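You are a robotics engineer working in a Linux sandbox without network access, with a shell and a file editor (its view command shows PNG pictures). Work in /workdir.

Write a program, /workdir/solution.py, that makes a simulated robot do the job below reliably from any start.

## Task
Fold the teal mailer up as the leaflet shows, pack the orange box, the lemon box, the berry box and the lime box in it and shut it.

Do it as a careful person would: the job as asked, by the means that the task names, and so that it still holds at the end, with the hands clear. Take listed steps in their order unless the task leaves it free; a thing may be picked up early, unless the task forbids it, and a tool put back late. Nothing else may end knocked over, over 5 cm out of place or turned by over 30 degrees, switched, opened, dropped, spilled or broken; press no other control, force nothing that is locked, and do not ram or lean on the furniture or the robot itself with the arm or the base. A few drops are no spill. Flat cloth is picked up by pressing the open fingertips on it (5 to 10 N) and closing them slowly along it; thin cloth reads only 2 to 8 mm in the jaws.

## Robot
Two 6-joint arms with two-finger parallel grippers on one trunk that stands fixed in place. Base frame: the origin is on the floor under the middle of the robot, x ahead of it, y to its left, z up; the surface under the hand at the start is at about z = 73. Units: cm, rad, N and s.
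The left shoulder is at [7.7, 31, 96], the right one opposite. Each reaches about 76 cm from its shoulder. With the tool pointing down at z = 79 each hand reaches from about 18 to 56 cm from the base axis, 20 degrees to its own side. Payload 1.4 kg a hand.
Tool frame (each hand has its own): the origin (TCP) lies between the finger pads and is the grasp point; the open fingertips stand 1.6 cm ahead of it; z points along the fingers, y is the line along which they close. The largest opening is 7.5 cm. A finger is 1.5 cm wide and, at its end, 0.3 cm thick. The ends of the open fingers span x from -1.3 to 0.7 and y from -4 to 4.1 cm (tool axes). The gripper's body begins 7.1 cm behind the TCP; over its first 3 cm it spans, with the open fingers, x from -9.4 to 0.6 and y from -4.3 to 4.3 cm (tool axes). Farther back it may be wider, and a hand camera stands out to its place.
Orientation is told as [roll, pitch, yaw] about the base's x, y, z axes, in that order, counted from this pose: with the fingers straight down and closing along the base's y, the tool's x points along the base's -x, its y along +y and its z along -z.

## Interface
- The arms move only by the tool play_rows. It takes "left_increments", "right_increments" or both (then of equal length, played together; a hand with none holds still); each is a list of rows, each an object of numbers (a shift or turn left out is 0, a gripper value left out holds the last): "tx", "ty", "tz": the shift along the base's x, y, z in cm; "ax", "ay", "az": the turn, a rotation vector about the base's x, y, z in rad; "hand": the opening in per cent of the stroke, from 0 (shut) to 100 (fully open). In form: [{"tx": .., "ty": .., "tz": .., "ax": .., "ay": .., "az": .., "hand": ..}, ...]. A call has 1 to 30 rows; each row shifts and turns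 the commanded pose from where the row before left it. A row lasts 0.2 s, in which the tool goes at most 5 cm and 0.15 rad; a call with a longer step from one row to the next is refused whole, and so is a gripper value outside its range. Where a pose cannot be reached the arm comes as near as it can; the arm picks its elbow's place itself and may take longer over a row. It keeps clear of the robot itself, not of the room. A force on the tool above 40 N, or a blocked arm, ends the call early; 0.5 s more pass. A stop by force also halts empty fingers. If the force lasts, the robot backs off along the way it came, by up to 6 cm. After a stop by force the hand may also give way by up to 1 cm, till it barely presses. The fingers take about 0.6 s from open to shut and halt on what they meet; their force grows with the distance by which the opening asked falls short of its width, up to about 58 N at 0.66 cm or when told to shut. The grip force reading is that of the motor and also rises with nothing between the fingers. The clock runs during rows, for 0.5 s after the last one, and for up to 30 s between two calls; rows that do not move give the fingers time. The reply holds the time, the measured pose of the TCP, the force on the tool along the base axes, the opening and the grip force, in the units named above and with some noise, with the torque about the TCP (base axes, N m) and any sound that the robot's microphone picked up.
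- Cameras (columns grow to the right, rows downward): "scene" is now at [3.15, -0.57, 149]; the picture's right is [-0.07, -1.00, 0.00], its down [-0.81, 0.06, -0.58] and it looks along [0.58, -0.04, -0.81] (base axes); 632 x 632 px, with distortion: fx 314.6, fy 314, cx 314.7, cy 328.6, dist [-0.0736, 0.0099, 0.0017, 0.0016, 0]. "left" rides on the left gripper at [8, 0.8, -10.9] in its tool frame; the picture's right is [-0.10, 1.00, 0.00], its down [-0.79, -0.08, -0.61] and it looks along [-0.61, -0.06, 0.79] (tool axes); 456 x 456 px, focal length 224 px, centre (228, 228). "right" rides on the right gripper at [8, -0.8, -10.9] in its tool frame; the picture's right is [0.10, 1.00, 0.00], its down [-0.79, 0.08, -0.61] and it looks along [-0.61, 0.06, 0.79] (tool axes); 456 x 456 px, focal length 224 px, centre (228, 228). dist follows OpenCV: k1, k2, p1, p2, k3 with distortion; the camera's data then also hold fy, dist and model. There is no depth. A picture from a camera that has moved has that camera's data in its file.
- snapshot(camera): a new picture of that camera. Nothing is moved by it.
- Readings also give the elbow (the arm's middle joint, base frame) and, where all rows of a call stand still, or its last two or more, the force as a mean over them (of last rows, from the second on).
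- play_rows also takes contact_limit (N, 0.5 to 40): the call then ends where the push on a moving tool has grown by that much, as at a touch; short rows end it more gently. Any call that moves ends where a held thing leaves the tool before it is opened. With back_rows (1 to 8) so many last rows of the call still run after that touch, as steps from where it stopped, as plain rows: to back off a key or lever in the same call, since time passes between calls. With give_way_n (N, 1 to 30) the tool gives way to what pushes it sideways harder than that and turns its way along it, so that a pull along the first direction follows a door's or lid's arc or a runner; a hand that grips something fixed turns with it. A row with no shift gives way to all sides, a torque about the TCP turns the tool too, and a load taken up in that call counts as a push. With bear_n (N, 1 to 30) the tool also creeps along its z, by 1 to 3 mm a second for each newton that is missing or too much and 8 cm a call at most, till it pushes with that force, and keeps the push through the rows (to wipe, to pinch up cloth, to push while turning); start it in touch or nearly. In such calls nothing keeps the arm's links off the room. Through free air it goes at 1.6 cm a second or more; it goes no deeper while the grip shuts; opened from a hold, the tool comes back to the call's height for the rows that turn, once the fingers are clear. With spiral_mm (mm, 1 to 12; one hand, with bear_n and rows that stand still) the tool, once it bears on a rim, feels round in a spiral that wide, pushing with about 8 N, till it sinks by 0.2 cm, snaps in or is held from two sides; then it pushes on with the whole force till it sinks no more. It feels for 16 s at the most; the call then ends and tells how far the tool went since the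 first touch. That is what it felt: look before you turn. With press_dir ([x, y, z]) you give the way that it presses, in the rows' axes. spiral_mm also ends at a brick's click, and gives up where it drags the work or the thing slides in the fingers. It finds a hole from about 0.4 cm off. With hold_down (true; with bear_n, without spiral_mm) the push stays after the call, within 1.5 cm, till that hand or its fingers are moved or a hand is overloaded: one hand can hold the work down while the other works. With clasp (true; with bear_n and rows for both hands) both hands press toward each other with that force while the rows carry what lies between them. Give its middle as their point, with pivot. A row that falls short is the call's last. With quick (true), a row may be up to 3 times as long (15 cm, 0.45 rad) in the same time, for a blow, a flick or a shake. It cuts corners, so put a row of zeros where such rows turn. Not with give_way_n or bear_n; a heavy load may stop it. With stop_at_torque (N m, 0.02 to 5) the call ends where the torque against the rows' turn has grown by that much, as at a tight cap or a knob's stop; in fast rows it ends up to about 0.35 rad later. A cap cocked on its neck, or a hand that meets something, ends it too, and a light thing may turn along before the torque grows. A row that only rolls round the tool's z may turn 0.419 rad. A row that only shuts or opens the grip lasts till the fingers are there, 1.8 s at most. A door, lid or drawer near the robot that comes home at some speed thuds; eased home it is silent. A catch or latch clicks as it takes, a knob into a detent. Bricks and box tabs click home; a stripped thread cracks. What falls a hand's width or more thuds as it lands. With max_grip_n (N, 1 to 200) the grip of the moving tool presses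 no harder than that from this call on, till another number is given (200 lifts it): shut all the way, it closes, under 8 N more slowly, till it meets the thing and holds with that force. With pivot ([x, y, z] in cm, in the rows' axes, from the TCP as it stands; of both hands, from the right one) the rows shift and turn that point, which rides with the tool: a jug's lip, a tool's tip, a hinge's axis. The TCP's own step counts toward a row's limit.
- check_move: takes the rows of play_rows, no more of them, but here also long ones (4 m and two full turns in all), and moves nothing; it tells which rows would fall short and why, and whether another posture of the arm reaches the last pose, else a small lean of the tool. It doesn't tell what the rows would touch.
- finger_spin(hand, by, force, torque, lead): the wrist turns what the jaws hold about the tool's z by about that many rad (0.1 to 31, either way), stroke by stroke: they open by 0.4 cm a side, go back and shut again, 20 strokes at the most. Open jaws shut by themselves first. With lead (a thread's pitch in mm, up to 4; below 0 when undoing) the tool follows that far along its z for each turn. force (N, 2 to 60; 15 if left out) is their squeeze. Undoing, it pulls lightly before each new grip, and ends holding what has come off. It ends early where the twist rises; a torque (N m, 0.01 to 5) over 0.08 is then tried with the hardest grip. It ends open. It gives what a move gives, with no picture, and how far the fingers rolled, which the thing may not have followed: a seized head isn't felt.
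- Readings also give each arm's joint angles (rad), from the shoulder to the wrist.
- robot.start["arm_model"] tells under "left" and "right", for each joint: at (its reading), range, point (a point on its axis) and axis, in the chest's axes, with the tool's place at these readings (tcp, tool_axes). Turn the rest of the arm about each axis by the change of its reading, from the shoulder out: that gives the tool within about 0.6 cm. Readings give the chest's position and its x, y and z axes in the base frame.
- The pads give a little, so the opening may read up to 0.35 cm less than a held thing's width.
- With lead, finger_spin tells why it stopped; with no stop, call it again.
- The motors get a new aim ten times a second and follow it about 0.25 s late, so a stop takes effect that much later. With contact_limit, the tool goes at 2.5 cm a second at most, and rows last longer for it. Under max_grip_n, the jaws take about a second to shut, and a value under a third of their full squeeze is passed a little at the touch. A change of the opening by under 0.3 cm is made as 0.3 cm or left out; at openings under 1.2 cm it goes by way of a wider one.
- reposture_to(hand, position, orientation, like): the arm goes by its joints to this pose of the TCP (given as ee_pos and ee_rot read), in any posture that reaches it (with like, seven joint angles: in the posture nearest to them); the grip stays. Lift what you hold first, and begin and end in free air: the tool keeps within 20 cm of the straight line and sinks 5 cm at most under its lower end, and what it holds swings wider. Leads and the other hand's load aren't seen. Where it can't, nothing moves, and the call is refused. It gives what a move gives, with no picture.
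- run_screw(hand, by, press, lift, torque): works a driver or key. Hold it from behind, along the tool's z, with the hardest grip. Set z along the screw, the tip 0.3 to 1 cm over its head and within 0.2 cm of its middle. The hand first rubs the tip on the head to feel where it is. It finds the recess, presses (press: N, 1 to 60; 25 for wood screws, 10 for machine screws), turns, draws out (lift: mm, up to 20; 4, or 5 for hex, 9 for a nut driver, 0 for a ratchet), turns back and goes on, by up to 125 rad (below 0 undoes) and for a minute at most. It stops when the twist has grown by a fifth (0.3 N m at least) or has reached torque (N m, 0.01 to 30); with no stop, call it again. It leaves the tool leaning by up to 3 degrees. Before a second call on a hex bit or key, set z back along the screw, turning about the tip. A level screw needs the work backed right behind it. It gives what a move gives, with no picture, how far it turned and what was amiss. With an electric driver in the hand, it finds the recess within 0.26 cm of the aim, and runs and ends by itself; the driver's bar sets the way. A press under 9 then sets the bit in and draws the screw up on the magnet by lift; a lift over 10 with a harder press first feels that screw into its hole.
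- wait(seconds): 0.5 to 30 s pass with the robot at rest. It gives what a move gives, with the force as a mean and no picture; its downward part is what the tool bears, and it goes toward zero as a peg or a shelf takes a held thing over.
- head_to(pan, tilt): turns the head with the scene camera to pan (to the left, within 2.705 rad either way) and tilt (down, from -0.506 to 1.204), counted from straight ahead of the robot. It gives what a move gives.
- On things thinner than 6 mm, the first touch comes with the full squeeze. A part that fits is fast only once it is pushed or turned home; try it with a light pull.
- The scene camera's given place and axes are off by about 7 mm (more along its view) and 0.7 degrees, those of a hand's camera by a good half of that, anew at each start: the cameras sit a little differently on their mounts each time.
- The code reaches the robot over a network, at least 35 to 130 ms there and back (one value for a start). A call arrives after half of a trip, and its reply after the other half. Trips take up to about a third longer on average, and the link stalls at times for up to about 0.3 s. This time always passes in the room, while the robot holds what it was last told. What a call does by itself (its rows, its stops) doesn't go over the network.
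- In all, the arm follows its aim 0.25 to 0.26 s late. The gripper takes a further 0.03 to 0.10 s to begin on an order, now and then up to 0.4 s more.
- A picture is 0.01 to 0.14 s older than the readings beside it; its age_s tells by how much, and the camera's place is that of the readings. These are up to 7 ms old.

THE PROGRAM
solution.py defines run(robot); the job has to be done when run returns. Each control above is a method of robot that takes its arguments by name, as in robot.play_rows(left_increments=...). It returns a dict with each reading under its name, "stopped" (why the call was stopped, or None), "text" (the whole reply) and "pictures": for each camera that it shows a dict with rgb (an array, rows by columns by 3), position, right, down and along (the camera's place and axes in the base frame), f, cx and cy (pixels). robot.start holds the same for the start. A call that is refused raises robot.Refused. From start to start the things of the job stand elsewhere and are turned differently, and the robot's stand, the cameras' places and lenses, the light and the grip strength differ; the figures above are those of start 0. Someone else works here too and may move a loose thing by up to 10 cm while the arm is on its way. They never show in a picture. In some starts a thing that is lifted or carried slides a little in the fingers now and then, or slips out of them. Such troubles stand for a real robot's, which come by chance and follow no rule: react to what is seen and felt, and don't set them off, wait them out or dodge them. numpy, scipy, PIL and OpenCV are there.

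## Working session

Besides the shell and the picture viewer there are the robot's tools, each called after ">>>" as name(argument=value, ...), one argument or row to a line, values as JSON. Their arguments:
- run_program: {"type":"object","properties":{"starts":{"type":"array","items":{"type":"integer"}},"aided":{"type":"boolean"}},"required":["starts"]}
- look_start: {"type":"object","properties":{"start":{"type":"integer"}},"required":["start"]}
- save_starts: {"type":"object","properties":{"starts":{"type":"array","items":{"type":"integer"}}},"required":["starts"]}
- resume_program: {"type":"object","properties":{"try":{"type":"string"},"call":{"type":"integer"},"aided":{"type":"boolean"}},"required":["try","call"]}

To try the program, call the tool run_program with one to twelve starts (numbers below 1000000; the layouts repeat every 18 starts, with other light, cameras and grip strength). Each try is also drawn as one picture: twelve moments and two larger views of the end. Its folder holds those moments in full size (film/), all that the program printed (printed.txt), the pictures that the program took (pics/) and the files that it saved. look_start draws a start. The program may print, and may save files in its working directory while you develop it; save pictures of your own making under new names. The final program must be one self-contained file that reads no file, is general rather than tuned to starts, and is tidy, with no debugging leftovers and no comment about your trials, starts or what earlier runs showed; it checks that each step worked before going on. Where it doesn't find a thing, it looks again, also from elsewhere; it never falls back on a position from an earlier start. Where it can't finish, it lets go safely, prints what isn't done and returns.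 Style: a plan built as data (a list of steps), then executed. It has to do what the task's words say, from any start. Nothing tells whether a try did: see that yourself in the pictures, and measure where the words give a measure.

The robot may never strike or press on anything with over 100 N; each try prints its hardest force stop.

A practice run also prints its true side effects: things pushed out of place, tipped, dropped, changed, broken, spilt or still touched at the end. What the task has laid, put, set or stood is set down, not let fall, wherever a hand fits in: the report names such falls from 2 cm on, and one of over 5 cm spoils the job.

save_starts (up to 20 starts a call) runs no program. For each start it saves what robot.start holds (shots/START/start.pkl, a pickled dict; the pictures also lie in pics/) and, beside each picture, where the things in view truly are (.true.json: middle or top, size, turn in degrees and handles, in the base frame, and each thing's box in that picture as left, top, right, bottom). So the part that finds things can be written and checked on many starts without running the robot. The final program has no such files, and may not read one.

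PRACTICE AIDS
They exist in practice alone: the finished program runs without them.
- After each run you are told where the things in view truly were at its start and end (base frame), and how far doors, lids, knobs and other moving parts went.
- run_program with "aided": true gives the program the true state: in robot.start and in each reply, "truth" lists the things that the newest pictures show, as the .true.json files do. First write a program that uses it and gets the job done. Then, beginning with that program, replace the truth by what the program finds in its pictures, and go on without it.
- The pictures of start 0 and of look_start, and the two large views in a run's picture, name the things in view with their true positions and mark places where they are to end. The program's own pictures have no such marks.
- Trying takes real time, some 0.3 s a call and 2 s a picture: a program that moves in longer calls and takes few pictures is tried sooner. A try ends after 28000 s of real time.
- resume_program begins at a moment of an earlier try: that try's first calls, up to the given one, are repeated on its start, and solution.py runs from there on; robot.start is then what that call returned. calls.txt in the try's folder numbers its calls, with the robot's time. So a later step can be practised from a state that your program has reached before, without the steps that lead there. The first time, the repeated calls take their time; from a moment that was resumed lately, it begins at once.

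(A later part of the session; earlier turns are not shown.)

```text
truly, parts that move: teal mailer left inner wall turns from 90 (shut) to 0 (open) degrees: 0 at the start, 0 to 108.1 on the way, 88.3 at the end; teal mailer left wall top turns from 90 (shut) to 0 (open) degrees: 0 at the start, -1.4 to 102 on the way, 90.8 at the end; teal mailer right front ear turns from 90 (shut) to 0 (open) degrees: -0 at the start, -25.1 to 148.5 on the way, 89.4 at the end; teal mailer left back ear turns from 90 (shut) to 0 (open) degrees: 0 at the start, -8.9 to 144.5 on the way, 89.4 at the end; teal mailer left outer wall turns from 90 (shut) to 0 (open) degrees: 0 at the start, -0.9 to 90.5 on the way, 89.5 at the end; teal mailer right inner wall turns from 90 (shut) to 0 (open) degrees: -0 at the start, -0.6 to 107.4 on the way, 86 at the end; teal mailer right wall top turns from 90 (shut) to 0 (open) degrees: -0 at the start, -0 to 102 on the way, 93.1 at the end; teal mailer right outer wall turns from 90 (shut) to 0 (open) degrees: -0 at the start, -0.2 to 90.5 on the way, 89.5 at the end
DONE 26
c 790 cpu 210 {'survey': 2, 'park': 3, 'lift_edge front': 6, 'slide upright': 3, 'lift_edge right inner': 2}

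start 62: the program ran to its end; ended at 1774 s after 918 calls; force stops 1, the hardest at 40 N; side effects: none; picture: runs/163_start62/film.png
truly, at the start (base frame, cm): teal mailer middle [36.9, 8.8, 73.1], turned -57.0 degrees; orange box middle [42.0, 25.7, 74.1], turned -125.0 degrees; teal mailer inside top [37.2, 9.0, 73.2], turned -57.0 degrees; lemon box middle [47.0, -19.9, 73.9], turned -121.0 degrees; berry box middle [53.1, 21.5, 74.1], turned -150.0 degrees; lime box middle [59.1, -20.2, 73.9], turned 76.0 degrees; teal mailer left outer wall middle [31.1, 17.9, 73.1], turned to 0.0 degrees (shut 90.0, open 0.0); teal mailer left back ear middle [37.5, 21.3, 73.1], turned to 0.1 degrees (shut 90.0, open 0.0); teal mailer left wall top middle [29.6, 20.2, 73.1], turned to 0.0 degrees (shut 90.0, open 0.0); teal mailer right front ear middle [36.2, -3.6, 73.1], turned to -0.0 degrees (shut 90.0, open 0.0); teal mailer left inner wall middle [28.2, 22.5, 73.1], turned to 0.0 degrees (shut 90.0, open 0.0); teal mailer back wall middle [43.1, 12.8, 73.1], turned to -0.0 degrees (shut 90.0, open 0.0); teal mailer left front ear middle [25.3, 13.5, 73.1], turned to -0.0 degrees (shut 90.0, open 0.0); teal mailer left lid wing middle [44.4, 24.6, 73.1], turned to -0.0 degrees (shut 90.0, open 0.0); teal mailer right wall top middle [44.2, -2.6, 73.1], turned to -0.0 degrees (shut 90.0, open 0.0); teal mailer right outer wall middle [42.7, -0.3, 73.1], turned to -0.0 degrees (shut 90.0, open 0.0)
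truly, at the end (base frame, cm): cracked liner middle [44.5, -44.0, 81.7], turned 90.0 degrees; flask cup middle [42.5, -60.0, 89.6], turned -90.0 degrees; flask casing middle [42.5, -60.0, 80.5], turned -90.0 degrees; mill crank middle [44.0, 55.3, 76.1], turned -90.0 degrees; domed thumb nut middle [50.0, 52.0, 75.0], turned 90.0 degrees; ring burr middle [38.5, 63.5, 74.3], turned -120.0 degrees; parts board middle [50.0, 55.0, 74.1], turned -90.0 degrees; mill spindle middle [56.0, 58.5, 80.0], turned 90.0 degrees; cone burr middle [56.0, 52.0, 75.1], turned 90.0 degrees; teal mailer left wall top middle [42.4, 9.9, 78.1], turned to 92.7 degrees (shut 90.0, open 0.0); teal mailer left outer wall middle [42.4, 10.1, 75.6], turned to 89.5 degrees (shut 90.0, open 0.0); teal mailer left inner wall middle [42.4, 9.6, 75.6], turned to 86.5 degrees (shut 90.0, open 0.0); teal mailer right wall top middle [42.9, -6.3, 78.1], turned to 94.2 degrees (shut 90.0, open 0.0)
truly, parts that move: teal mailer left outer wall turns from 90 (shut) to 0 (open) degrees: 0 at the start, -0.7 to 90.6 on the way, 89.5 at the end; teal mailer left back ear turns from 90 (shut) to 0 (open) degrees: 0.1 at the start, -8.8 to 139.4 on the way, 89.4 at the end; teal mailer left wall top turns from 90 (shut) to 0 (open) degrees: 0 at the start, -0.7 to 103.5 on the way, 92.7 at the end; teal mailer right front ear turns from 90 (shut) to 0 (open) degrees: -0 at the start, -22.1 to 151.8 on the way, 89.4 at the end; teal mailer left inner wall turns from 90 (shut) to 0 (open) degrees: 0 at the start, 0 to 106.1 on the way, 86.5 at the end; teal mailer back wall turns from 90 (shut) to 0 (open) degrees: -0 at the start, -0.3 to 144.8 on the way, 90.6 at the end; teal mailer left front ear turns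 from 90 (shut) to 0 (open) degrees: -0 at the start, -22.1 to 157.8 on the way, 89.4 at the end; teal mailer left lid wing turns from 90 (shut) to 0 (open) degrees: -0 at the start, -0.7 to 152.8 on the way, 89.8 at the end
move the boxes aside: a move was cut short: stopped in row 1 (left hand): the held thing left the tool; the commanded pose is now the measured one
roll the left side over and latch it: a move was cut short: stopped in row 6 (right hand): the force on the tool passed its limit at 40 N (the readings are from after the stop); the commanded pose is now the measured one
DONE 26
c 918 cpu 244 {'survey': 2, 'park': 5, 'slide first': 2, 'lift_edge front': 6, 'slide upright': 3, 'latch_side left': 3}

start 63: the program ran to its end; ended at 556 s after 325 calls; force stops 0; side effects: none; picture: runs/163_start63/film.png
truly, at the start (base frame, cm): teal mailer middle [28.0, -2.5, 73.1], turned -90.0 degrees; orange box middle [39.0, 30.8, 73.9], turned 124.0 degrees; teal mailer inside top [28.4, -2.5, 73.2], turned -90.0 degrees; lemon box middle [38.3, -18.2, 73.9], turned -162.0 degrees; berry box middle [50.4, 26.1, 73.9], turned -176.0 degrees; lime box middle [52.3, -29.6, 73.9], turned 120.0 degrees; teal mailer right back ear middle [35.2, -12.6, 73.1], turned to 0.0 degrees (shut 90.0, open 0.0); teal mailer right wall top middle [28.0, -16.0, 73.1], turned to -0.0 degrees (shut 90.0, open 0.0); teal mailer right lid wing middle [42.9, -11.8, 73.1], turned to 0.0 degrees (shut 90.0, open 0.0); teal mailer right inner wall middle [28.0, -18.7, 73.1], turned to -0.0 degrees (shut 90.0, open 0.0); teal mailer right outer wall middle [28.0, -13.3, 73.1], turned to -0.0 degrees (shut 90.0, open 0.0); teal mailer back wall middle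 [35.4, -2.5, 73.1], turned to -0.0 degrees (shut 90.0, open 0.0); teal mailer lid middle [42.7, -2.5, 73.1], turned to -0.0 degrees (shut 90.0, open 0.0); teal mailer right front ear middle [20.8, -12.6, 73.1], turned to -0.0 degrees (shut 90.0, open 0.0); mill crank middle [39.0, 50.3, 76.1], turned -90.0 degrees; teal mailer tuck flap middle [49.7, -2.5, 73.1], turned to -0.0 degrees (shut 90.0, open 0.0)
truly, at the end (base frame, cm): teal mailer middle [35.1, -0.9, 73.1], turned -60.0 degrees; orange box middle [39.0, 30.8, 73.9], turned 124.0 degrees; teal mailer inside top [35.5, -0.7, 73.2], turned -60.0 degrees; lemon box middle [38.1, -30.2, 73.9], turned 180.0 degrees; berry box middle [50.4, 26.1, 73.9], turned -176.0 degrees; lime box middle [38.0, -37.2, 73.9], turned 180.0 degrees; cracked liner middle [39.5, -49.0, 81.7], turned 90.0 degrees; flask cup middle [37.5, -65.0, 89.6], turned -90.0 degrees; mill crank middle [39.0, 50.3, 76.1], turned -90.0 degrees; domed thumb nut middle [45.0, 47.0, 75.0], turned 90.0 degrees; ring burr middle [33.5, 58.5, 74.3], turned -120.0 degrees; parts board middle [45.0, 50.0, 74.1], turned -90.0 degrees; mill spindle middle [51.0, 53.5, 80.0], turned 90.0 degrees; setting wheel middle [45.0, 53.3, 74.4], turned 90.0 degrees; flask casing middle [37.5, -65.0, 80.5], turned -90.0 degrees; cone burr middle [51.0, 47.0, 75.1], turned 90.0 degrees
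truly, parts that move: teal mailer right back ear turns from 90 (shut) to 0 (open) degrees: 0 at the start, 0 to 0.5 on the way, 0.5 at the end; teal mailer right wall top turns from 90 (shut) to 0 (open) degrees: -0 at the start, -0 to 0.7 on the way, 0.7 at the end; teal mailer right lid wing turns from 90 (shut) to 0 (open) degrees: 0 at the start, 0 to 0.2 on the way, 0.2 at the end; teal mailer right inner wall turns from 90 (shut) to 0 (open) degrees: -0 at the start, -0 to 0.1 on the way, 0.1 at the end; teal mailer right outer wall turns from 90 (shut) to 0 (open) degrees: -0 at the start, -0 to 1 on the way, 0.2 at the end; teal mailer back wall turns from 90 (shut) to 0 (open) degrees: -0 at the start, -0 to 0.1 on the way, 0 at the end; teal mailer lid turns from 90 (shut) to 0 (open) degrees: -0 at the start, -0 to 0.1 on the way, -0 at the end; teal mailer right front ear turns from 90 (shut) to 0 (open) degrees: -0 at the start, -0 to 1.4 on the way, 1.3 at the end
FAILED 4 could not lift the front wall's edge
c 325 cpu 134 {'survey': 2, 'park': 2, 'slide first': 3, 'lift_edge front': 14}

start 64: the program ran to its end; ended at 1584 s after 828 calls; force stops 3, the hardest at 44 N; side effects: none; picture: runs/163_start64/film.png
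truly, at the start (base frame, cm): teal mailer middle [43.1, -2.2, 73.1], turned 40.0 degrees; orange box middle [62.1, 13.2, 73.9], turned -167.0 degrees; teal mailer inside top [42.9, -1.9, 73.2], turned 40.0 degrees; lemon box middle [56.5, -44.8, 73.9], turned 177.0 degrees; berry box middle [67.2, 22.1, 73.9], turned 8.0 degrees; lime box middle [53.9, -30.7, 73.9], turned -55.0 degrees; cracked liner middle [49.5, -54.0, 81.7], turned 90.0 degrees; ring burr middle [43.5, 53.5, 74.3], turned -120.0 degrees; mill crank middle [49.0, 45.3, 76.1], turned -90.0 degrees; flask cup middle [47.5, -70.0, 89.6], turned -90.0 degrees; domed thumb nut middle [55.0, 42.0, 75.0], turned 90.0 degrees; flask casing middle [47.5, -70.0, 80.5], turned -90.0 degrees; setting wheel middle [55.0, 48.3, 74.4], turned 90.0 degrees; parts board middle [55.0, 45.0, 74.1], turned -90.0 degrees; mill spindle middle [61.0, 48.5, 80.0], turned 90.0 degrees; teal mailer tuck flap middle [29.2, 14.4, 73.1], turned to -0.0 degrees (shut 90.0, open 0.0)
truly, at the end (base frame, cm): cracked liner middle [49.5, -54.0, 81.7], turned 90.0 degrees; ring burr middle [43.5, 53.5, 74.3], turned -120.0 degrees; mill crank middle [49.0, 45.3, 76.1], turned -90.0 degrees; flask cup middle [47.5, -70.0, 89.6], turned -90.0 degrees; domed thumb nut middle [55.0, 42.0, 75.0], turned 90.0 degrees; setting wheel middle [55.0, 48.3, 74.4], turned 90.0 degrees; teal mailer right wall top middle [43.1, -13.3, 78.1], turned to 91.2 degrees (shut 90.0, open 0.0); parts board middle [55.0, 45.0, 74.1], turned -90.0 degrees; mill spindle middle [61.0, 48.5, 80.0], turned 90.0 degrees; teal mailer right outer wall middle [43.1, -13.5, 75.6], turned to 89.5 degrees (shut 90.0, open 0.0); teal mailer right inner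 wall middle [43.1, -13.0, 75.7], turned to 88.0 degrees (shut 90.0, open 0.0); flask casing middle [47.5, -70.0, 80.5], turned -90.0 degrees; cone burr middle [61.0, 42.0, 75.1], turned 90.0 degrees; teal mailer front wall middle [37.7, -5.6, 75.6], turned to 89.1 degrees (shut 90.0, open 0.0)
truly, parts that move: teal mailer tuck flap turns from 90 (shut) to 0 (open) degrees: -0 at the start, -0 to 130.3 on the way, 88.4 at the end; teal mailer left inner wall turns from 90 (shut) to 0 (open) degrees: -0 at the start, -0.1 to 107.7 on the way, 88.4 at the end; teal mailer right lid wing turns from 90 (shut) to 0 (open) degrees: 0 at the start, -19.9 to 153.1 on the way, 89.8 at the end; teal mailer back wall turns from 90 (shut) to 0 (open) degrees: -0 at the start, -0.2 to 144.1 on the way, 90.4 at the end; teal mailer lid turns from 90 (shut) to 0 (open) degrees: -0 at the start, -39.2 to 91.1 on the way, 91.1 at the end; teal mailer left back ear turns from 90 (shut) to 0 (open) degrees: 0 at the start, -7.4 to 147 on the way, 89.4 at the end; teal mailer left lid wing turns from 90 (shut) to 0 (open) degrees: 0 at the start, 0 to 152.3 on the way, 89.9 at the end; teal mailer left outer wall turns from 90 (shut) to 0 (open) degrees: -0 at the start, -1.4 to 90.5 on the way, 89.5 at the end
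raise the back wall: a move was cut short: stopped in row 15 (left hand): the force on the tool passed its limit at 40 N (the readings are from after the stop); the commanded pose is now the measured one
crease the front wall: a move was cut short: stopped in row 4 (right hand): the force on the tool passed its limit at 44 N (the readings are from after the stop); the commanded pose is now the measured one
crease the front wall: a move was cut short: stopped in row 4 (right hand): the force on the tool passed its limit at 43 N (the readings are from after the stop); the commanded pose is now the measured one
DONE 26
c 828 cpu 218 {'survey': 2, 'park': 2, 'slide first': 6, 'lift_edge front': 2, 'raise_back': 2, 'slide upright': 3, 'crease_front': 3}

start 65: the program ran to its end; ended at 427 s after 251 calls; force stops 0; side effects: none; picture: runs/163_start65/film.png
truly, at the start (base frame, cm): teal mailer middle [28.3, -8.4, 73.1], turned -90.0 degrees; orange box middle [26.4, 13.1, 73.9], turned -13.0 degrees; teal mailer inside top [28.7, -8.3, 73.2], turned -90.0 degrees; lemon box middle [42.1, -37.9, 73.9], turned -35.0 degrees; berry box middle [43.9, 6.7, 74.0], turned 130.0 degrees; lime box middle [25.2, -37.6, 73.9], turned 4.0 degrees; teal mailer left wall top middle [28.2, 5.2, 73.1], turned to 0.0 degrees (shut 90.0, open 0.0); teal mailer left outer wall middle [28.3, 2.4, 73.1], turned to 0.0 degrees (shut 90.0, open 0.0); teal mailer left inner wall middle [28.2, 7.8, 73.1], turned to 0.0 degrees (shut 90.0, open 0.0); teal mailer left front ear middle [21.0, 1.8, 73.1], turned to -0.0 degrees (shut 90.0, open 0.0); teal mailer left back ear middle [35.5, 1.8, 73.1], turned to 0.0 degrees (shut 90.0, open 0.0); teal mailer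 front wall middle [20.9, -8.4, 73.1], turned to -0.0 degrees (shut 90.0, open 0.0); teal mailer back wall middle [35.7, -8.3, 73.1], turned to -0.0 degrees (shut 90.0, open 0.0); teal mailer right inner wall middle [28.3, -24.5, 73.1], turned to -0.0 degrees (shut 90.0, open 0.0); teal mailer left lid wing middle [43.1, 1.0, 73.1], turned to -0.0 degrees (shut 90.0, open 0.0); teal mailer right wall top middle [28.3, -21.9, 73.1], turned to -0.0 degrees (shut 90.0, open 0.0)
truly, at the end (base frame, cm): teal mailer middle [30.4, -5.8, 73.1], turned -62.0 degrees; orange box middle [53.8, 20.1, 73.9], turned 0.0 degrees; teal mailer inside top [30.8, -5.6, 73.2], turned -62.0 degrees; lemon box middle [42.1, -37.9, 73.9], turned -35.0 degrees; berry box middle [37.6, -46.7, 73.9], turned 179.0 degrees; lime box middle [25.2, -37.6, 73.9], turned 4.0 degrees; mill crank middle [39.0, 40.3, 76.1], turned -90.0 degrees; ring burr middle [33.5, 48.5, 74.3], turned -120.0 degrees; cracked liner middle [39.5, -59.0, 81.7], turned 90.0 degrees; domed thumb nut middle [45.0, 37.0, 75.0], turned 90.0 degrees; mill spindle middle [51.0, 43.5, 80.0], turned 90.0 degrees; setting wheel middle [45.0, 43.3, 74.4], turned 90.0 degrees; parts board middle [45.0, 40.0, 74.1], turned -90.0 degrees; cone burr middle [51.0, 37.0, 75.1], turned 90.0 degrees; teal mailer right front ear middle [28.8, -18.1, 73.1], turned to 0.1 degrees (shut 90.0, open 0.0); teal mailer right inner wall middle [38.0, -20.1, 73.2], turned to -0.0 degrees (shut 90.0, open 0.0)
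truly, parts that move: teal mailer left wall top turns from 90 (shut) to 0 (open) degrees: 0 at the start, 0 to 0 on the way, 0 at the end; teal mailer left outer wall turns from 90 (shut) to 0 (open) degrees: 0 at the start, 0 to 0.1 on the way, 0.1 at the end; teal mailer left inner wall turns from 90 (shut) to 0 (open) degrees: 0 at the start, 0 to 0 on the way, 0 at the end; teal mailer left front ear turns from 90 (shut) to 0 (open) degrees: -0 at the start, -0 to -0 on the way, 0 at the end; teal mailer left back ear turns from 90 (shut) to 0 (open) degrees: 0 at the start, 0 to 0.3 on the way, 0.1 at the end; teal mailer front wall turns from 90 (shut) to 0 (open) degrees: -0 at the start, -0 to 0.8 on the way, 0.4 at the end; teal mailer back wall turns from 90 (shut) to 0 (open) degrees: -0 at the start, -0 to 0.1 on the way, 0 at the end; teal mailer right inner wall turns from 90 (shut) to 0 (open) degrees: -0 at the start, -0 to -0 on the way, -0 at the end
lift the front wall's edge: no hand reaches the edge
lift the front wall's edge: no hand reaches the edge
lift the front wall's edge: no hand reaches the edge
lift the front wall's edge: no hand reaches the edge
lift the front wall's edge: no hand reaches the edge
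lift the front wall's edge: no hand reaches the edge
lift the front wall's edge: no hand reaches the edge
lift the front wall's edge: no hand reaches the edge
FAILED 4 could not lift the front wall's edge
c 251 cpu 130 {'survey': 2, 'park': 2, 'slide first': 3, 'lift_edge front': 14}

start 66: the program ran to its end; ended at 1590 s after 869 calls; force stops 0; side effects: none; picture: runs/163_start66/film.png
truly, at the start (base frame, cm): teal mailer middle [31.2, 6.3, 73.1], turned -92.0 degrees; orange box middle [33.1, 23.4, 74.1], turned -13.0 degrees; teal mailer inside top [31.6, 6.3, 73.2], turned -92.0 degrees; lemon box middle [41.0, -21.9, 73.9], turned -172.0 degrees; berry box middle [52.9, 13.2, 74.1], turned 14.0 degrees; lime box middle [37.4, -30.5, 73.9], turned 88.0 degrees; teal mailer right inner wall middle [30.5, -9.9, 73.1], turned to -0.0 degrees (shut 90.0, open 0.0); teal mailer right wall top middle [30.6, -7.2, 73.1], turned to -0.0 degrees (shut 90.0, open 0.0); teal mailer front wall middle [23.8, 6.6, 73.1], turned to -0.0 degrees (shut 90.0, open 0.0); teal mailer right outer wall middle [30.7, -4.5, 73.1], turned to -0.0 degrees (shut 90.0, open 0.0); teal mailer left front ear middle [24.4, 16.7, 73.1], turned to -0.0 degrees (shut 90.0, open 0.0); teal mailer right front ear middle [23.5, -3.5, 73.1], turned to -0.0 degrees (shut 90.0, open 0.0); teal mailer left outer wall middle [31.6, 17.1, 73.1], turned to -0.0 degrees (shut 90.0, open 0.0); teal mailer right back ear middle [38.0, -4.1, 73.1], turned to -0.0 degrees (shut 90.0, open 0.0); teal mailer left wall top middle [31.7, 19.8, 73.1], turned to -0.0 degrees (shut 90.0, open 0.0); teal mailer back wall middle [38.6, 6.0, 73.1], turned to -0.0 degrees (shut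 90.0, open 0.0)
truly, at the end (base frame, cm): cracked liner middle [39.5, -49.0, 81.7], turned 90.0 degrees; flask cup middle [37.5, -65.0, 89.6], turned -90.0 degrees; mill crank middle [39.0, 50.3, 76.1], turned -90.0 degrees; domed thumb nut middle [45.0, 47.0, 75.0], turned 90.0 degrees; ring burr middle [33.5, 58.5, 74.3], turned -120.0 degrees; flask casing middle [37.5, -65.0, 80.5], turned -90.0 degrees; parts board middle [45.0, 50.0, 74.1], turned -90.0 degrees; setting wheel middle [45.0, 53.3, 74.4], turned 90.0 degrees; mill spindle middle [51.0, 53.5, 80.0], turned 90.0 degrees; cone burr middle [51.0, 47.0, 75.1], turned 90.0 degrees; teal mailer right wall top middle [41.5, -9.8, 78.1], turned to 88.1 degrees (shut 90.0, open 0.0); teal mailer right outer wall middle [41.5, -10.0, 75.6], turned to 89.5 degrees (shut 90.0, open 0.0); teal mailer right inner wall middle [41.5, -9.5, 75.7], turned to 91.0 degrees (shut 90.0, open 0.0); mill body middle [47.0, 70.0, 76.5], turned -90.0 degrees; teal mailer left wall top middle [42.1, 6.3, 78.1], turned to 90.3 degrees (shut 90.0, open 0.0); teal mailer left outer wall middle [42.1, 6.6, 75.6], turned to 89.5 degrees (shut 90.0, open 0.0)
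truly, parts that move: teal mailer right inner wall turns from 90 (shut) to 0 (open) degrees: -0 at the start, -0.2 to 108.5 on the way, 91 at the end; teal mailer right wall top turns from 90 (shut) to 0 (open) degrees: -0 at the start, -0.2 to 92.5 on the way, 88.1 at the end; teal mailer front wall turns from 90 (shut) to 0 (open) degrees: -0 at the start, -0 to 138.3 on the way, 89.1 at the end; teal mailer right outer wall turns from 90 (shut) to 0 (open) degrees: -0 at the start, -0.2 to 90.7 on the way, 89.5 at the end; teal mailer left front ear turns from 90 (shut) to 0 (open) degrees: -0 at the start, -2.2 to 145.7 on the way, 89.4 at the end; teal mailer right front ear turns from 90 (shut) to 0 (open) degrees: -0 at the start, -2.2 to 152.9 on the way, 89.4 at the end; teal mailer left outer wall turns from 90 (shut) to 0 (open) degrees: -0 at the start, -2 to 90.5 on the way, 89.5 at the end; teal mailer right back ear turns from 90 (shut) to 0 (open) degrees: -0 at the start, -8.4 to 143.5 on the way, 89.4 at the end
DONE 26
c 869 cpu 227 {'survey': 2, 'park': 4, 'slide first': 2, 'lift_edge front': 4, 'slide upright': 4, 'lift_edge right inner': 3}

start 67: the program ran to its end; ended at 1545 s after 814 calls; force stops 1, the hardest at 40 N; side effects: none; picture: runs/163_start67/film.png
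truly, at the start (base frame, cm): teal mailer middle [25.4, 5.1, 73.1], turned -85.0 degrees; orange box middle [48.3, 23.4, 73.9], turned -137.0 degrees; teal mailer inside top [25.8, 5.2, 73.2], turned -85.0 degrees; lemon box middle [35.0, -25.7, 73.9], turned -14.0 degrees; berry box middle [36.1, 34.1, 73.9], turned -129.0 degrees; lime box middle [54.0, -22.0, 73.9], turned -68.0 degrees; teal mailer left back ear middle [31.7, 15.9, 73.1], turned to 0.0 degrees (shut 90.0, open 0.0); teal mailer right inner wall middle [26.7, -11.0, 73.1], turned to -0.0 degrees (shut 90.0, open 0.0); teal mailer right back ear middle [33.4, -4.3, 73.1], turned to 0.0 degrees (shut 90.0, open 0.0); teal mailer right wall top middle [26.5, -8.3, 73.1], turned to -0.0 degrees (shut 90.0, open 0.0); teal mailer left lid wing middle [39.4, 15.6, 73.1], turned to 0.0 degrees (shut 90.0, open 0.0); teal mailer right outer wall middle [26.3, -5.6, 73.1], turned to -0.0 degrees (shut 90.0, open 0.0); teal mailer left wall top middle [24.2, 18.6, 73.1], turned to -0.0 degrees (shut 90.0, open 0.0); teal mailer left outer wall middle [24.5, 15.9, 73.1], turned to -0.0 degrees (shut 90.0, open 0.0); teal mailer left inner wall middle [24.0, 21.3, 73.1], turned to -0.0 degrees (shut 90.0, open 0.0); teal mailer right lid wing middle [40.9, -2.8, 73.1], turned to 0.0 degrees (shut 90.0, open 0.0)
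truly, at the end (base frame, cm): cracked liner middle [39.5, -44.0, 81.7], turned 90.0 degrees; flask cup middle [37.5, -60.0, 89.6], turned -90.0 degrees; flask casing middle [37.5, -60.0, 80.5], turned -90.0 degrees; mill crank middle [39.0, 55.3, 76.1], turned -90.0 degrees; domed thumb nut middle [45.0, 52.0, 75.0], turned 90.0 degrees; ring burr middle [33.5, 63.5, 74.3], turned -120.0 degrees; parts board middle [45.0, 55.0, 74.1], turned -90.0 degrees; setting wheel middle [45.0, 58.3, 74.4], turned 90.0 degrees; mill spindle middle [51.0, 58.5, 80.0], turned 90.0 degrees; cone burr middle [51.0, 52.0, 75.1], turned 90.0 degrees; teal mailer left wall top middle [43.1, 11.3, 78.1], turned to 92.6 degrees (shut 90.0, open 0.0); teal mailer left outer wall middle [43.1, 11.6, 75.6], turned to 89.5 degrees (shut 90.0, open 0.0); teal mailer left inner wall middle [43.1, 11.0, 75.6], turned to 86.6 degrees (shut 90.0, open 0.0)
truly, parts that move: teal mailer left back ear turns from 90 (shut) to 0 (open) degrees: 0 at the start, -7.4 to 141.7 on the way, 89.4 at the end; teal mailer right inner wall turns from 90 (shut) to 0 (open) degrees: -0 at the start, -0.3 to 108.9 on the way, 89 at the end; teal mailer right back ear turns from 90 (shut) to 0 (open) degrees: 0 at the start, -7.4 to 140.5 on the way, 89.4 at the end; teal mailer right wall top turns from 90 (shut) to 0 (open) degrees: -0 at the start, -0.1 to 96 on the way, 90.2 at the end; teal mailer left lid wing turns from 90 (shut) to 0 (open) degrees: 0 at the start, 0 to 157.4 on the way, 92.7 at the end; teal mailer right outer wall turns from 90 (shut) to 0 (open) degrees: -0 at the start, -0.2 to 90.6 on the way, 89.5 at the end; teal mailer left wall top turns from 90 (shut) to 0 (open) degrees: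 -0 at the start, -0.8 to 102.3 on the way, 92.6 at the end; teal mailer left outer wall turns from 90 (shut) to 0 (open) degrees: -0 at the start, -2.7 to 90.5 on the way, 89.5 at the end
lift the front wall's edge: a move was cut short: stopped in row 2 (right hand): the force on the tool passed its limit at 40 N (the readings are from after the stop); the commanded pose is now the measured one
DONE 26
c 814 cpu 215 {'survey': 2, 'park': 2, 'slide first': 2, 'lift_edge front': 6, 'slide flat': 2, 'slide upright': 2, 'lift_edge left inner': 3}

start 68: the program ran to its end; ended at 1653 s after 875 calls; force stops 2, the hardest at 40 N; side effects: none; picture: runs/163_start68/film.png
truly, at the start (base frame, cm): teal mailer middle [32.0, 9.6, 73.1], turned -52.0 degrees; orange box middle [37.8, 31.4, 74.0], turned 98.0 degrees; teal mailer inside top [32.3, 9.8, 73.2], turned -52.0 degrees; lemon box middle [40.1, -31.9, 73.9], turned -134.0 degrees; berry box middle [56.4, 33.3, 73.9], turned 43.0 degrees; lime box middle [56.9, -20.8, 73.9], turned 138.0 degrees; teal mailer right front ear middle [32.5, -2.9, 73.1], turned to -0.0 degrees (shut 90.0, open 0.0); teal mailer front wall middle [26.2, 5.1, 73.1], turned to -0.0 degrees (shut 90.0, open 0.0); teal mailer left outer wall middle [25.3, 18.1, 73.1], turned to 0.0 degrees (shut 90.0, open 0.0); teal mailer left wall top middle [23.6, 20.2, 73.1], turned to 0.0 degrees (shut 90.0, open 0.0); teal mailer right outer wall middle [38.6, 1.1, 73.1], turned to -0.0 degrees (shut 90.0, open 0.0); teal mailer left back ear middle [31.4, 22.0, 73.1], turned to 0.0 degrees (shut 90.0, open 0.0); teal mailer right wall top middle [40.3, -1.1, 73.1], turned to -0.0 degrees (shut 90.0, open 0.0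); teal mailer left inner wall middle [22.0, 22.3, 73.1], turned to 0.0 degrees (shut 90.0, open 0.0); teal mailer right inner wall middle [41.9, -3.2, 73.1], turned to -0.0 degrees (shut 90.0, open 0.0); teal mailer left front ear middle [20.0, 13.1, 73.1], turned to -0.0 degrees (shut 90.0, open 0.0)
truly, at the end (base frame, cm): flask cup middle [42.5, -60.0, 89.6], turned -90.0 degrees; cracked liner middle [44.5, -44.0, 81.7], turned 90.0 degrees; flask casing middle [42.5, -60.0, 80.5], turned -90.0 degrees; mill crank middle [44.0, 55.3, 76.1], turned -90.0 degrees; domed thumb nut middle [50.0, 52.0, 75.0], turned 90.0 degrees; ring burr middle [38.5, 63.5, 74.3], turned -120.0 degrees; parts board middle [50.0, 55.0, 74.1], turned -90.0 degrees; setting wheel middle [50.0, 58.3, 74.4], turned 90.0 degrees; mill spindle middle [56.0, 58.5, 80.0], turned 90.0 degrees; cone burr middle [56.0, 52.0, 75.1], turned 90.0 degrees; teal mailer left wall top middle [42.3, 9.7, 78.1], turned to 92.4 degrees (shut 90.0, open 0.0); teal mailer left outer wall middle [42.2, 9.9, 75.6], turned to 89.5 degrees (shut 90.0, open 0.0); teal mailer left inner wall middle [42.3, 9.4, 75.7], turned to 86.7 degrees (shut 90.0, open 0.0); teal mailer right wall top middle [42.5, -6.5, 78.1], turned to 89.1 degrees (shut 90.0, open 0.0)
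truly, parts that move: teal mailer right front ear turns from 90 (shut) to 0 (open) degrees: -0 at the start, -21.8 to 147.7 on the way, 89.4 at the end; teal mailer front wall turns from 90 (shut) to 0 (open) degrees: -0 at the start, -0 to 146.8 on the way, 89.1 at the end; teal mailer left outer wall turns from 90 (shut) to 0 (open) degrees: 0 at the start, -1.2 to 90.5 on the way, 89.5 at the end; teal mailer left wall top turns from 90 (shut) to 0 (open) degrees: 0 at the start, -0.7 to 102 on the way, 92.4 at the end; teal mailer right outer wall turns from 90 (shut) to 0 (open) degrees: -0 at the start, -0.2 to 90.5 on the way, 89.5 at the end; teal mailer left back ear turns from 90 (shut) to 0 (open) degrees: 0 at the start, -8.9 to 143.9 on the way, 89.4 at the end; teal mailer right wall top turns from 90 (shut) to 0 (open) degrees: -0 at the start, -0.1 to 102.4 on the way, 89.1 at the end; teal mailer left inner wall turns from 90 (shut) to 0 (open) degrees: 0 at the start, 0 to 105.9 on the way, 86.7 at the end
lift the right side's edge: a move was cut short: stopped in row 4 (right hand): the held thing left the tool; the commanded pose is now the measured one
lift the left side's edge: a move was cut short: stopped in row 4 (left hand): the held thing left the tool; the commanded pose is now the measured one
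roll the left side over and latch it: a move was cut short: stopped in row 5 (right hand): the force on the tool passed its limit at 40 N (the readings are from after the stop); the commanded pose is now the measured one
DONE 26
c 875 cpu 207 {'survey': 2, 'park': 3, 'slide first': 2, 'lift_edge front': 2, 'slide upright': 3, 'lift_edge right inner': 2, 'lift_edge left inner': 2, 'latch_side left': 3}

start 69: the program ran to its end; ended at 1563 s after 828 calls; force stops 1, the hardest at 40 N; side effects: none; picture: runs/163_start69/film.png
truly, at the start (base frame, cm): teal mailer middle [41.1, 5.4, 73.1], turned 120.0 degrees; orange box middle [47.8, 30.1, 73.9], turned 137.0 degrees; teal mailer inside top [40.8, 5.2, 73.2], turned 120.0 degrees; lemon box middle [38.9, -32.0, 73.9], turned -2.0 degrees; berry box middle [64.4, 24.5, 73.9], turned -70.0 degrees; lime box middle [53.3, -24.4, 73.9], turned 10.0 degrees; teal mailer right outer wall middle [35.8, 14.8, 73.1], turned to -0.0 degrees (shut 90.0, open 0.0); teal mailer right wall top middle [34.4, 17.2, 73.1], turned to -0.0 degrees (shut 90.0, open 0.0); teal mailer left lid wing middle [32.9, -10.0, 73.1], turned to 0.0 degrees (shut 90.0, open 0.0); teal mailer right inner wall middle [33.1, 19.5, 73.1], turned to 0.0 degrees (shut 90.0, open 0.0); teal mailer right front ear middle [42.4, 17.8, 73.1], turned to -0.0 degrees (shut 90.0, open 0.0); teal mailer right back ear middle [29.8, 10.6, 73.1], turned to 0.0 degrees (shut 90.0, open 0.0); teal mailer left back ear middle [39.9, -6.9, 73.1], turned to 0.0 degrees (shut 90.0, open 0.0); teal mailer front wall middle [47.5, 9.1, 73.1], turned to 0.0 degrees (shut 90.0, open 0.0); teal mailer back wall middle [34.7, 1.8,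 73.1], turned to -0.0 degrees (shut 90.0, open 0.0); teal mailer left inner wall middle [49.2, -8.6, 73.1], turned to -0.0 degrees (shut 90.0, open 0.0)
truly, at the end (base frame, cm): flask cup middle [47.5, -60.0, 89.6], turned -90.0 degrees; cracked liner middle [49.5, -44.0, 81.7], turned 90.0 degrees; flask casing middle [47.5, -60.0, 80.5], turned -90.0 degrees; mill crank middle [49.0, 55.3, 76.1], turned -90.0 degrees; ring burr middle [43.5, 63.5, 74.3], turned -120.0 degrees; domed thumb nut middle [55.0, 52.0, 75.0], turned 90.0 degrees; teal mailer left wall top middle [41.8, 11.2, 78.1], turned to 92.4 degrees (shut 90.0, open 0.0); teal mailer left outer wall middle [41.8, 11.4, 75.6], turned to 89.5 degrees (shut 90.0, open 0.0); parts board middle [55.0, 55.0, 74.1], turned -90.0 degrees; teal mailer left inner wall middle [41.9, 10.9, 75.7], turned to 86.7 degrees (shut 90.0, open 0.0); setting wheel middle [55.0, 58.3, 74.4], turned 90.0 degrees; mill spindle middle [61.0, 58.5, 80.0], turned 90.0 degrees; cone burr middle [61.0, 52.0, 75.1], turned 90.0 degrees
truly, parts that move: teal mailer right outer wall turns from 90 (shut) to 0 (open) degrees: -0 at the start, -0.2 to 91.3 on the way, 89.5 at the end; teal mailer right wall top turns from 90 (shut) to 0 (open) degrees: -0 at the start, -0.2 to 96.2 on the way, 92.1 at the end; teal mailer left lid wing turns from 90 (shut) to 0 (open) degrees: 0 at the start, -0.2 to 151.1 on the way, 89.1 at the end; teal mailer right inner wall turns from 90 (shut) to 0 (open) degrees: 0 at the start, 0 to 108.1 on the way, 87.1 at the end; teal mailer right front ear turns from 90 (shut) to 0 (open) degrees: -0 at the start, -9.1 to 149.4 on the way, 89.4 at the end; teal mailer right back ear turns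 from 90 (shut) to 0 (open) degrees: 0 at the start, -5.6 to 144 on the way, 89.4 at the end; teal mailer left back ear turns from 90 (shut) to 0 (open) degrees: 0 at the start, -5.6 to 141.7 on the way, 89.4 at the end; teal mailer front wall turns from 90 (shut) to 0 (open) degrees: 0 at the start, 0 to 142 on the way, 89.1 at the end
raise the back wall: a move was cut short: stopped in row 15 (left hand): the force on the tool passed its limit at 40 N (the readings are from after the stop); the commanded pose is now the measured one
lift the left side's edge: a move was cut short: stopped in row 4 (left hand): the held thing left the tool; the commanded pose is now the measured one
DONE 26
c 828 cpu 223 {'survey': 2, 'park': 2, 'slide first': 7, 'lift_edge front': 2, 'raise_back': 2, 'slide upright': 3, 'lift_edge left inner': 2}

start 70: the program ran to its end; ended at 1935 s after 1069 calls; force stops 1, the hardest at 40 N; side effects: none; picture: runs/163_start70/film.png
truly, at the start (base frame, cm): teal mailer middle [33.4, -9.3, 73.1], turned -75.0 degrees; orange box middle [48.0, 18.7, 73.9], turned -109.0 degrees; teal mailer inside top [33.8, -9.2, 73.2], turned -75.0 degrees; lemon box middle [34.1, -36.2, 73.9], turned -3.0 degrees; berry box middle [50.1, 8.5, 74.0], turned -152.0 degrees; lime box middle [51.2, -33.7, 73.9], turned -22.0 degrees; mill crank middle [44.0, 45.3, 76.1], turned -90.0 degrees; ring burr middle [38.5, 53.5, 74.3], turned -120.0 degrees; teal mailer right inner wall middle [37.7, -25.0, 73.1], turned to -0.0 degrees (shut 90.0, open 0.0); teal mailer right wall top middle [37.0, -22.4, 73.1], turned to -0.0 degrees (shut 90.0, open 0.0); domed thumb nut middle [50.0, 42.0, 75.0], turned 90.0 degrees; teal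 mailer right outer wall middle [36.3, -19.8, 73.1], turned to -0.0 degrees (shut 90.0, open 0.0); setting wheel middle [50.0, 48.3, 74.4], turned 90.0 degrees; mill spindle middle [56.0, 48.5, 80.0], turned 90.0 degrees; teal mailer right front ear middle [29.1, -21.0, 73.1], turned to -0.0 degrees (shut 90.0, open 0.0); parts board middle [50.0, 45.0, 74.1], turned -90.0 degrees
truly, at the end (base frame, cm): teal mailer middle [41.7, -4.5, 73.1], turned -86.0 degrees; cracked liner middle [44.5, -54.0, 81.7], turned 90.0 degrees; mill crank middle [44.0, 45.3, 76.1], turned -90.0 degrees; ring burr middle [38.5, 53.5, 74.3], turned -120.0 degrees; domed thumb nut middle [50.0, 42.0, 75.0], turned 90.0 degrees; flask cup middle [42.5, -70.0, 89.6], turned -90.0 degrees; setting wheel middle [50.0, 48.3, 74.4], turned 90.0 degrees; parts board middle [50.0, 45.0, 74.1], turned -90.0 degrees; mill spindle middle [56.0, 48.5, 80.0], turned 90.0 degrees; cone burr middle [56.0, 42.0, 75.1], turned 90.0 degrees; teal mailer right wall top middle [42.2, -12.6, 78.1], turned to 87.2 degrees (shut 90.0, open 0.0); flask casing middle [42.5, -70.0, 80.5], turned -90.0 degrees; teal mailer right lid wing middle [41.8, -11.4, 77.4], turned to 107.8 degrees (shut 90.0, open 0.0); teal mailer right outer wall middle [42.3, -12.8, 75.6], turned to 89.5 degrees (shut 90.0, open 0.0); mill body middle [52.0, 65.0, 76.5], turned -90.0 degrees; teal mailer tuck flap middle [37.1, -4.8, 77.8], turned to 99.7 degrees (shut 90.0, open 0.0)
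truly, parts that move: teal mailer right inner wall turns from 90 (shut) to 0 (open) degrees: -0 at the start, -0.1 to 108 on the way, 91.9 at the end; teal mailer right wall top turns from 90 (shut) to 0 (open) degrees: -0 at the start, -0.4 to 93.8 on the way, 87.2 at the end; teal mailer right outer wall turns from 90 (shut) to 0 (open) degrees: -0 at the start, -0.2 to 90.6 on the way, 89.5 at the end; teal mailer right front ear turns from 90 (shut) to 0 (open) degrees: -0 at the start, -37.4 to 151.2 on the way, 89.4 at the end; teal mailer left back ear turns from 90 (shut) to 0 (open) degrees: 0 at the start, -6.2 to 141.8 on the way, 89.4 at the end; teal mailer left outer wall turns from 90 (shut) to 0 (open) degrees: 0 at the start, -3 to 90.5 on the way, 89.5 at the end; teal mailer left wall top turns from 90 (shut) to 0 (open) degrees: 0 at the start, -0.4 to 102.5 on the way, 89.2 at the end; teal mailer left inner wall turns from 90 (shut) to 0 (open) degrees: 0 at the start, -0.1 to 106.8 on the way, 89.9 at the end
raise the back wall: a move was cut short: stopped in row 15 (left hand): the force on the tool passed its limit at 40 N (the readings are from after the stop); the commanded pose is now the measured one
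close up the packed boxes: a pose was out of reach
close up the packed boxes: a pose was out of reach
FAILED 25 could not press the lid shut
c 1069 cpu 269 {'survey': 2, 'park': 3, 'lift_edge front': 6, 'lift_edge right wing': 2, 'raise_back': 2, 'slide flat': 2, 'slide upright': 6, 'crease_front': 2, 'lift_edge left inner': 3, 'close_row': 3, 'crease_wing right': 2, 'press_lid': 4}
```

```bash
cd /workdir; for s in 63 65; do echo ==== $s; cut -c1-200 runs/163_start$s/log.txt | sed -n '1,200p' | grep -A60 "== 4"| head -48; done; echo; echo ==== 60;  grep -A60 "== 14" runs/163_start60/log.txt | cut -c1-220
```

```text
==== 63
== 4 c105
[c105 t201] lift_edge front
  o7.49 z-0.41 a0  o6.41 z-0.40 a0  o4.70 z-0.65 a0  o7.48 z0.03 a0     -> front=0 tuck=0 lo=0 lr=-0 rbe=2 x=34.1 y=-1.3 ERR 
[c119 t234] lift_edge front
  o7.46 z-0.37 a0  o4.64 z-0.28 a0  o4.31 z-0.66 a0  o7.50 z-0.01 a0     -> front=0 rbe=-0 ERR 
[c134 t257] lift_edge front
  o7.49 z-0.31 a0  o6.46 z-0.31 a0  o4.72 z-0.66 a0  o7.48 z0.09 a0     -> front=1 lr=-1 ERR 
[c148 t279] lift_edge front
  o7.48 z-0.37 a0  o6.37 z-0.36 a0  o4.32 z-0.65 a0  o7.50 z0.20 a0     -> front=1 rbe=3 ERR 
[c163 t302] lift_edge front
  o7.50 z-0.34 a0  o6.43 z-0.35 a0  o4.75 z-0.64 a0  o4.09 z-0.89 a0  o7.50 z0.20 a0     -> front=1 rbe=-1 ERR 
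[c178 t326] lift_edge front
  o7.49 z-0.37 a0  o6.35 z-0.33 a0  o4.32 z-0.66 a0  o7.50 z0.13 a0     -> front=1 rbe=2 ERR 
[c193 t349] lift_edge front
  o7.49 z-0.31 a0  o6.10 z-0.27 a0  o4.37 z-0.64 a0  o7.46 z0.09 a0     -> front=1 rbe=-0 ERR 
[c208 t373] lift_edge front
  o7.44 z-0.35 a0  o6.06 z-0.30 a1  o4.34 z-0.63 a0  o7.46 z0.12 a0     -> front=1 ERR 
[c223 t395] lift_edge front
  o7.45 z-0.39 a0  o6.23 z-0.26 a0  o4.18 z-0.66 a0  o7.48 z0.31 a0     -> front=1 tuck=2 ERR 
[c238 t418] lift_edge front
  o7.46 z-0.33 a0  o6.06 z-0.31 a0  o4.28 z-0.68 a0  o7.50 z0.09 a0     -> front=1 tuck=0 ERR 
[c253 t440] lift_edge front
  o7.48 z-0.40 a0  o6.07 z-0.32 a1  o4.06 z-0.63 a0  o7.46 z0.13 a0     -> front=0 tuck=2 ERR 
[c267 t463] lift_edge front
  o7.46 z-0.34 a0  o6.43 z-0.32 a0  o4.06 z-0.68 a0  o7.46 z0.21 a0     -> front=1 rw=2 ERR 
[c281 t486] slide first
     -> rw=0 x=34.8 y=-0.5 yaw=-59 ERR 
[c294 t505] lift_edge front
  o7.46 z-0.38 a0  o6.12 z-0.37 a0  o4.32 z-0.73 a0  o7.50 z-0.11 a0     -> front=1 rfe=1 ERR 
[c309 t527] lift_edge front
  o7.49 z-0.42 a0  o6.22 z-0.34 a0  o4.49 z-0.66 a1  o7.48 z0.20 a1     -> front=2 lfe=1 rfe=-1 rw=3 ERR 
FAILED 4 could not lift the front wall's edge
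==== 65
== 4 c120
[c120 t218] lift_edge front
  o7.48 z-0.43 a0  o6.02 z-0.37 a0  o4.35 z-0.67 a0  o7.45 z0.16 a0     -> front=2 lw=2 rr=1 ERR 
[c134 t251] lift_edge front
  o7.45 z-0.44 a0  o6.39 z-0.38 a1  o4.32 z-0.66 a0  o7.51 z0.17 a0     -> front=1 lw=0 ERR 
[c149 t274] lift_edge front
  o7.48 z-0.42 a0  o6.05 z-0.35 a0  o4.32 z-0.67 a0  o7.51 z-0.01 a0     -> front=1 tuck=-0 ERR 
[c164 t297] lift_edge front
  o7.48 z-0.40 a0  o6.12 z-0.43 a0  o4.39 z-0.64 a0  o7.48 z0.18 a0     -> front=1 ERR 
[c179 t320] lift_edge front
  o7.48 z-0.43 a0  o6.70 z-0.41 a0  o5.00 z-0.65 a1  o4.01 z-0.91 a0  o7.51 z0.23 a0     -> front=1 ERR 
[c195 t344] lift_edge front
  o7.48 z-0.42 a0  o6.12 z-0.36 a1  o4.11 z-0.65 a0  o7.51 z0.05 a0     -> front=1 tuck=1 ERR 
[c210 t369] lift_edge front
     !! c210 no hand reaches the edge 
     -> front=1 ERR 
[c215 t374] lift_edge front
     !! c215 no hand reaches the edge 
     -> front=1 tuck=-1 ERR 
[c220 t381] lift_edge front
     !! c220 no hand reaches the edge 
     -> front=1 ERR 
[c225 t388] lift_edge front
     !! c225 no hand reaches the edge 
     -> front=1 ERR 
[c230 t394] lift_edge front
     !! c230 no hand reaches the edge 
     -> front=1 ERR 
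[c235 t400] lift_edge front
     !! c235 no hand reaches the edge 
     -> front=0 ERR 
[c240 t407] lift_edge front
     !! c240 no hand reaches the edge 
     -> front=0 ERR 
[c245 t414] lift_edge front
     !! c245 no hand reaches the edge 
     -> front=0 ERR 
FAILED 4 could not lift the front wall's edge

==== 60
== 14 c608
[c608 t1181] lift_edge left inner
  o7.46 z-0.36 a0  o6.45 z-0.33 a0  o6.38 z-0.60 a8  o6.11 z-0.59 a15  o5.25 z-0.69 a23  o7.50 z0.02 a9     -> tuck=8 lfe=85 lr=2 li=2 lw=7 rbe=90 ro=90 rw=6 ERR lfe-4 lo+4 li-7 lw+7 rw+6
[c624 t1212] latch_side left
     STOP 646 stopped in row 4 (right hand): the force on the tool passed  ([43.47, 6.45, 79.44], [1.3, -1.5, -0.1], 2.71)
     !! c647 a move was cut short: stopped in row 4 (right hand): the for 
     -> front=90 tuck=6 lbe=80 lo=50 lr=33 li=33 lw=4 yaw=-87 ERR lfe-5 lbe-6 lr-21 li+23 rw+6
[c655 t1265] latch_side left
     left-tool 689 stopped in row 1 (left hand): 
     left-tool 697 stopped in row 2 (left hand): 
     left-tool 707 stopped in row 4 (left hand): 
     -> front=92 tuck=8 lo=50 lr=30 li=30 x=43.4 y=-1.5 ERR lbe-7 lr-14 li+22 lw+5 rw+5
[c717 t1364] slide upright
     -> front=94 lbe=81 x=41.8 y=-0.9 yaw=-90 ERR lfe-5 lbe-5 lr-14 li+23 lw+5 rw+5
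[c731 t1384] latch_side left
     STOP 750 stopped in row 5 (left hand): the force on the tool passed i ([41.01, 5.92, 79.78], [-0.3, 0.5, 1.9], 2.69)
     !! c751 a move was cut short: stopped in row 5 (left hand): the forc 
     -> tuck=5 lo=46 lr=46 li=46 lw=2 y=-1.5 ERR lfe-7 lr-13 li+15
[c759 t1433] latch_side left
     left-tool 795 stopped in row 1 (left hand): 
     left-tool 810 stopped in row 4 (left hand): 
     -> lo=52 lr=36 li=36 x=42.6 y=-2.2 ERR lfe-6 lr-8 li+13
[c820 t1529] latch_side left
     left-tool 855 stopped in row 1 (left hand): 
     left-tool 871 stopped in row 4 (left hand): 
     -> tuck=6 lo=49 lr=38 li=38 x=43.4 y=-3.0 ERR tuck+6 lfe-7 lr-6 li+14
FAILED 14 could not roll the left side over and latch it
```

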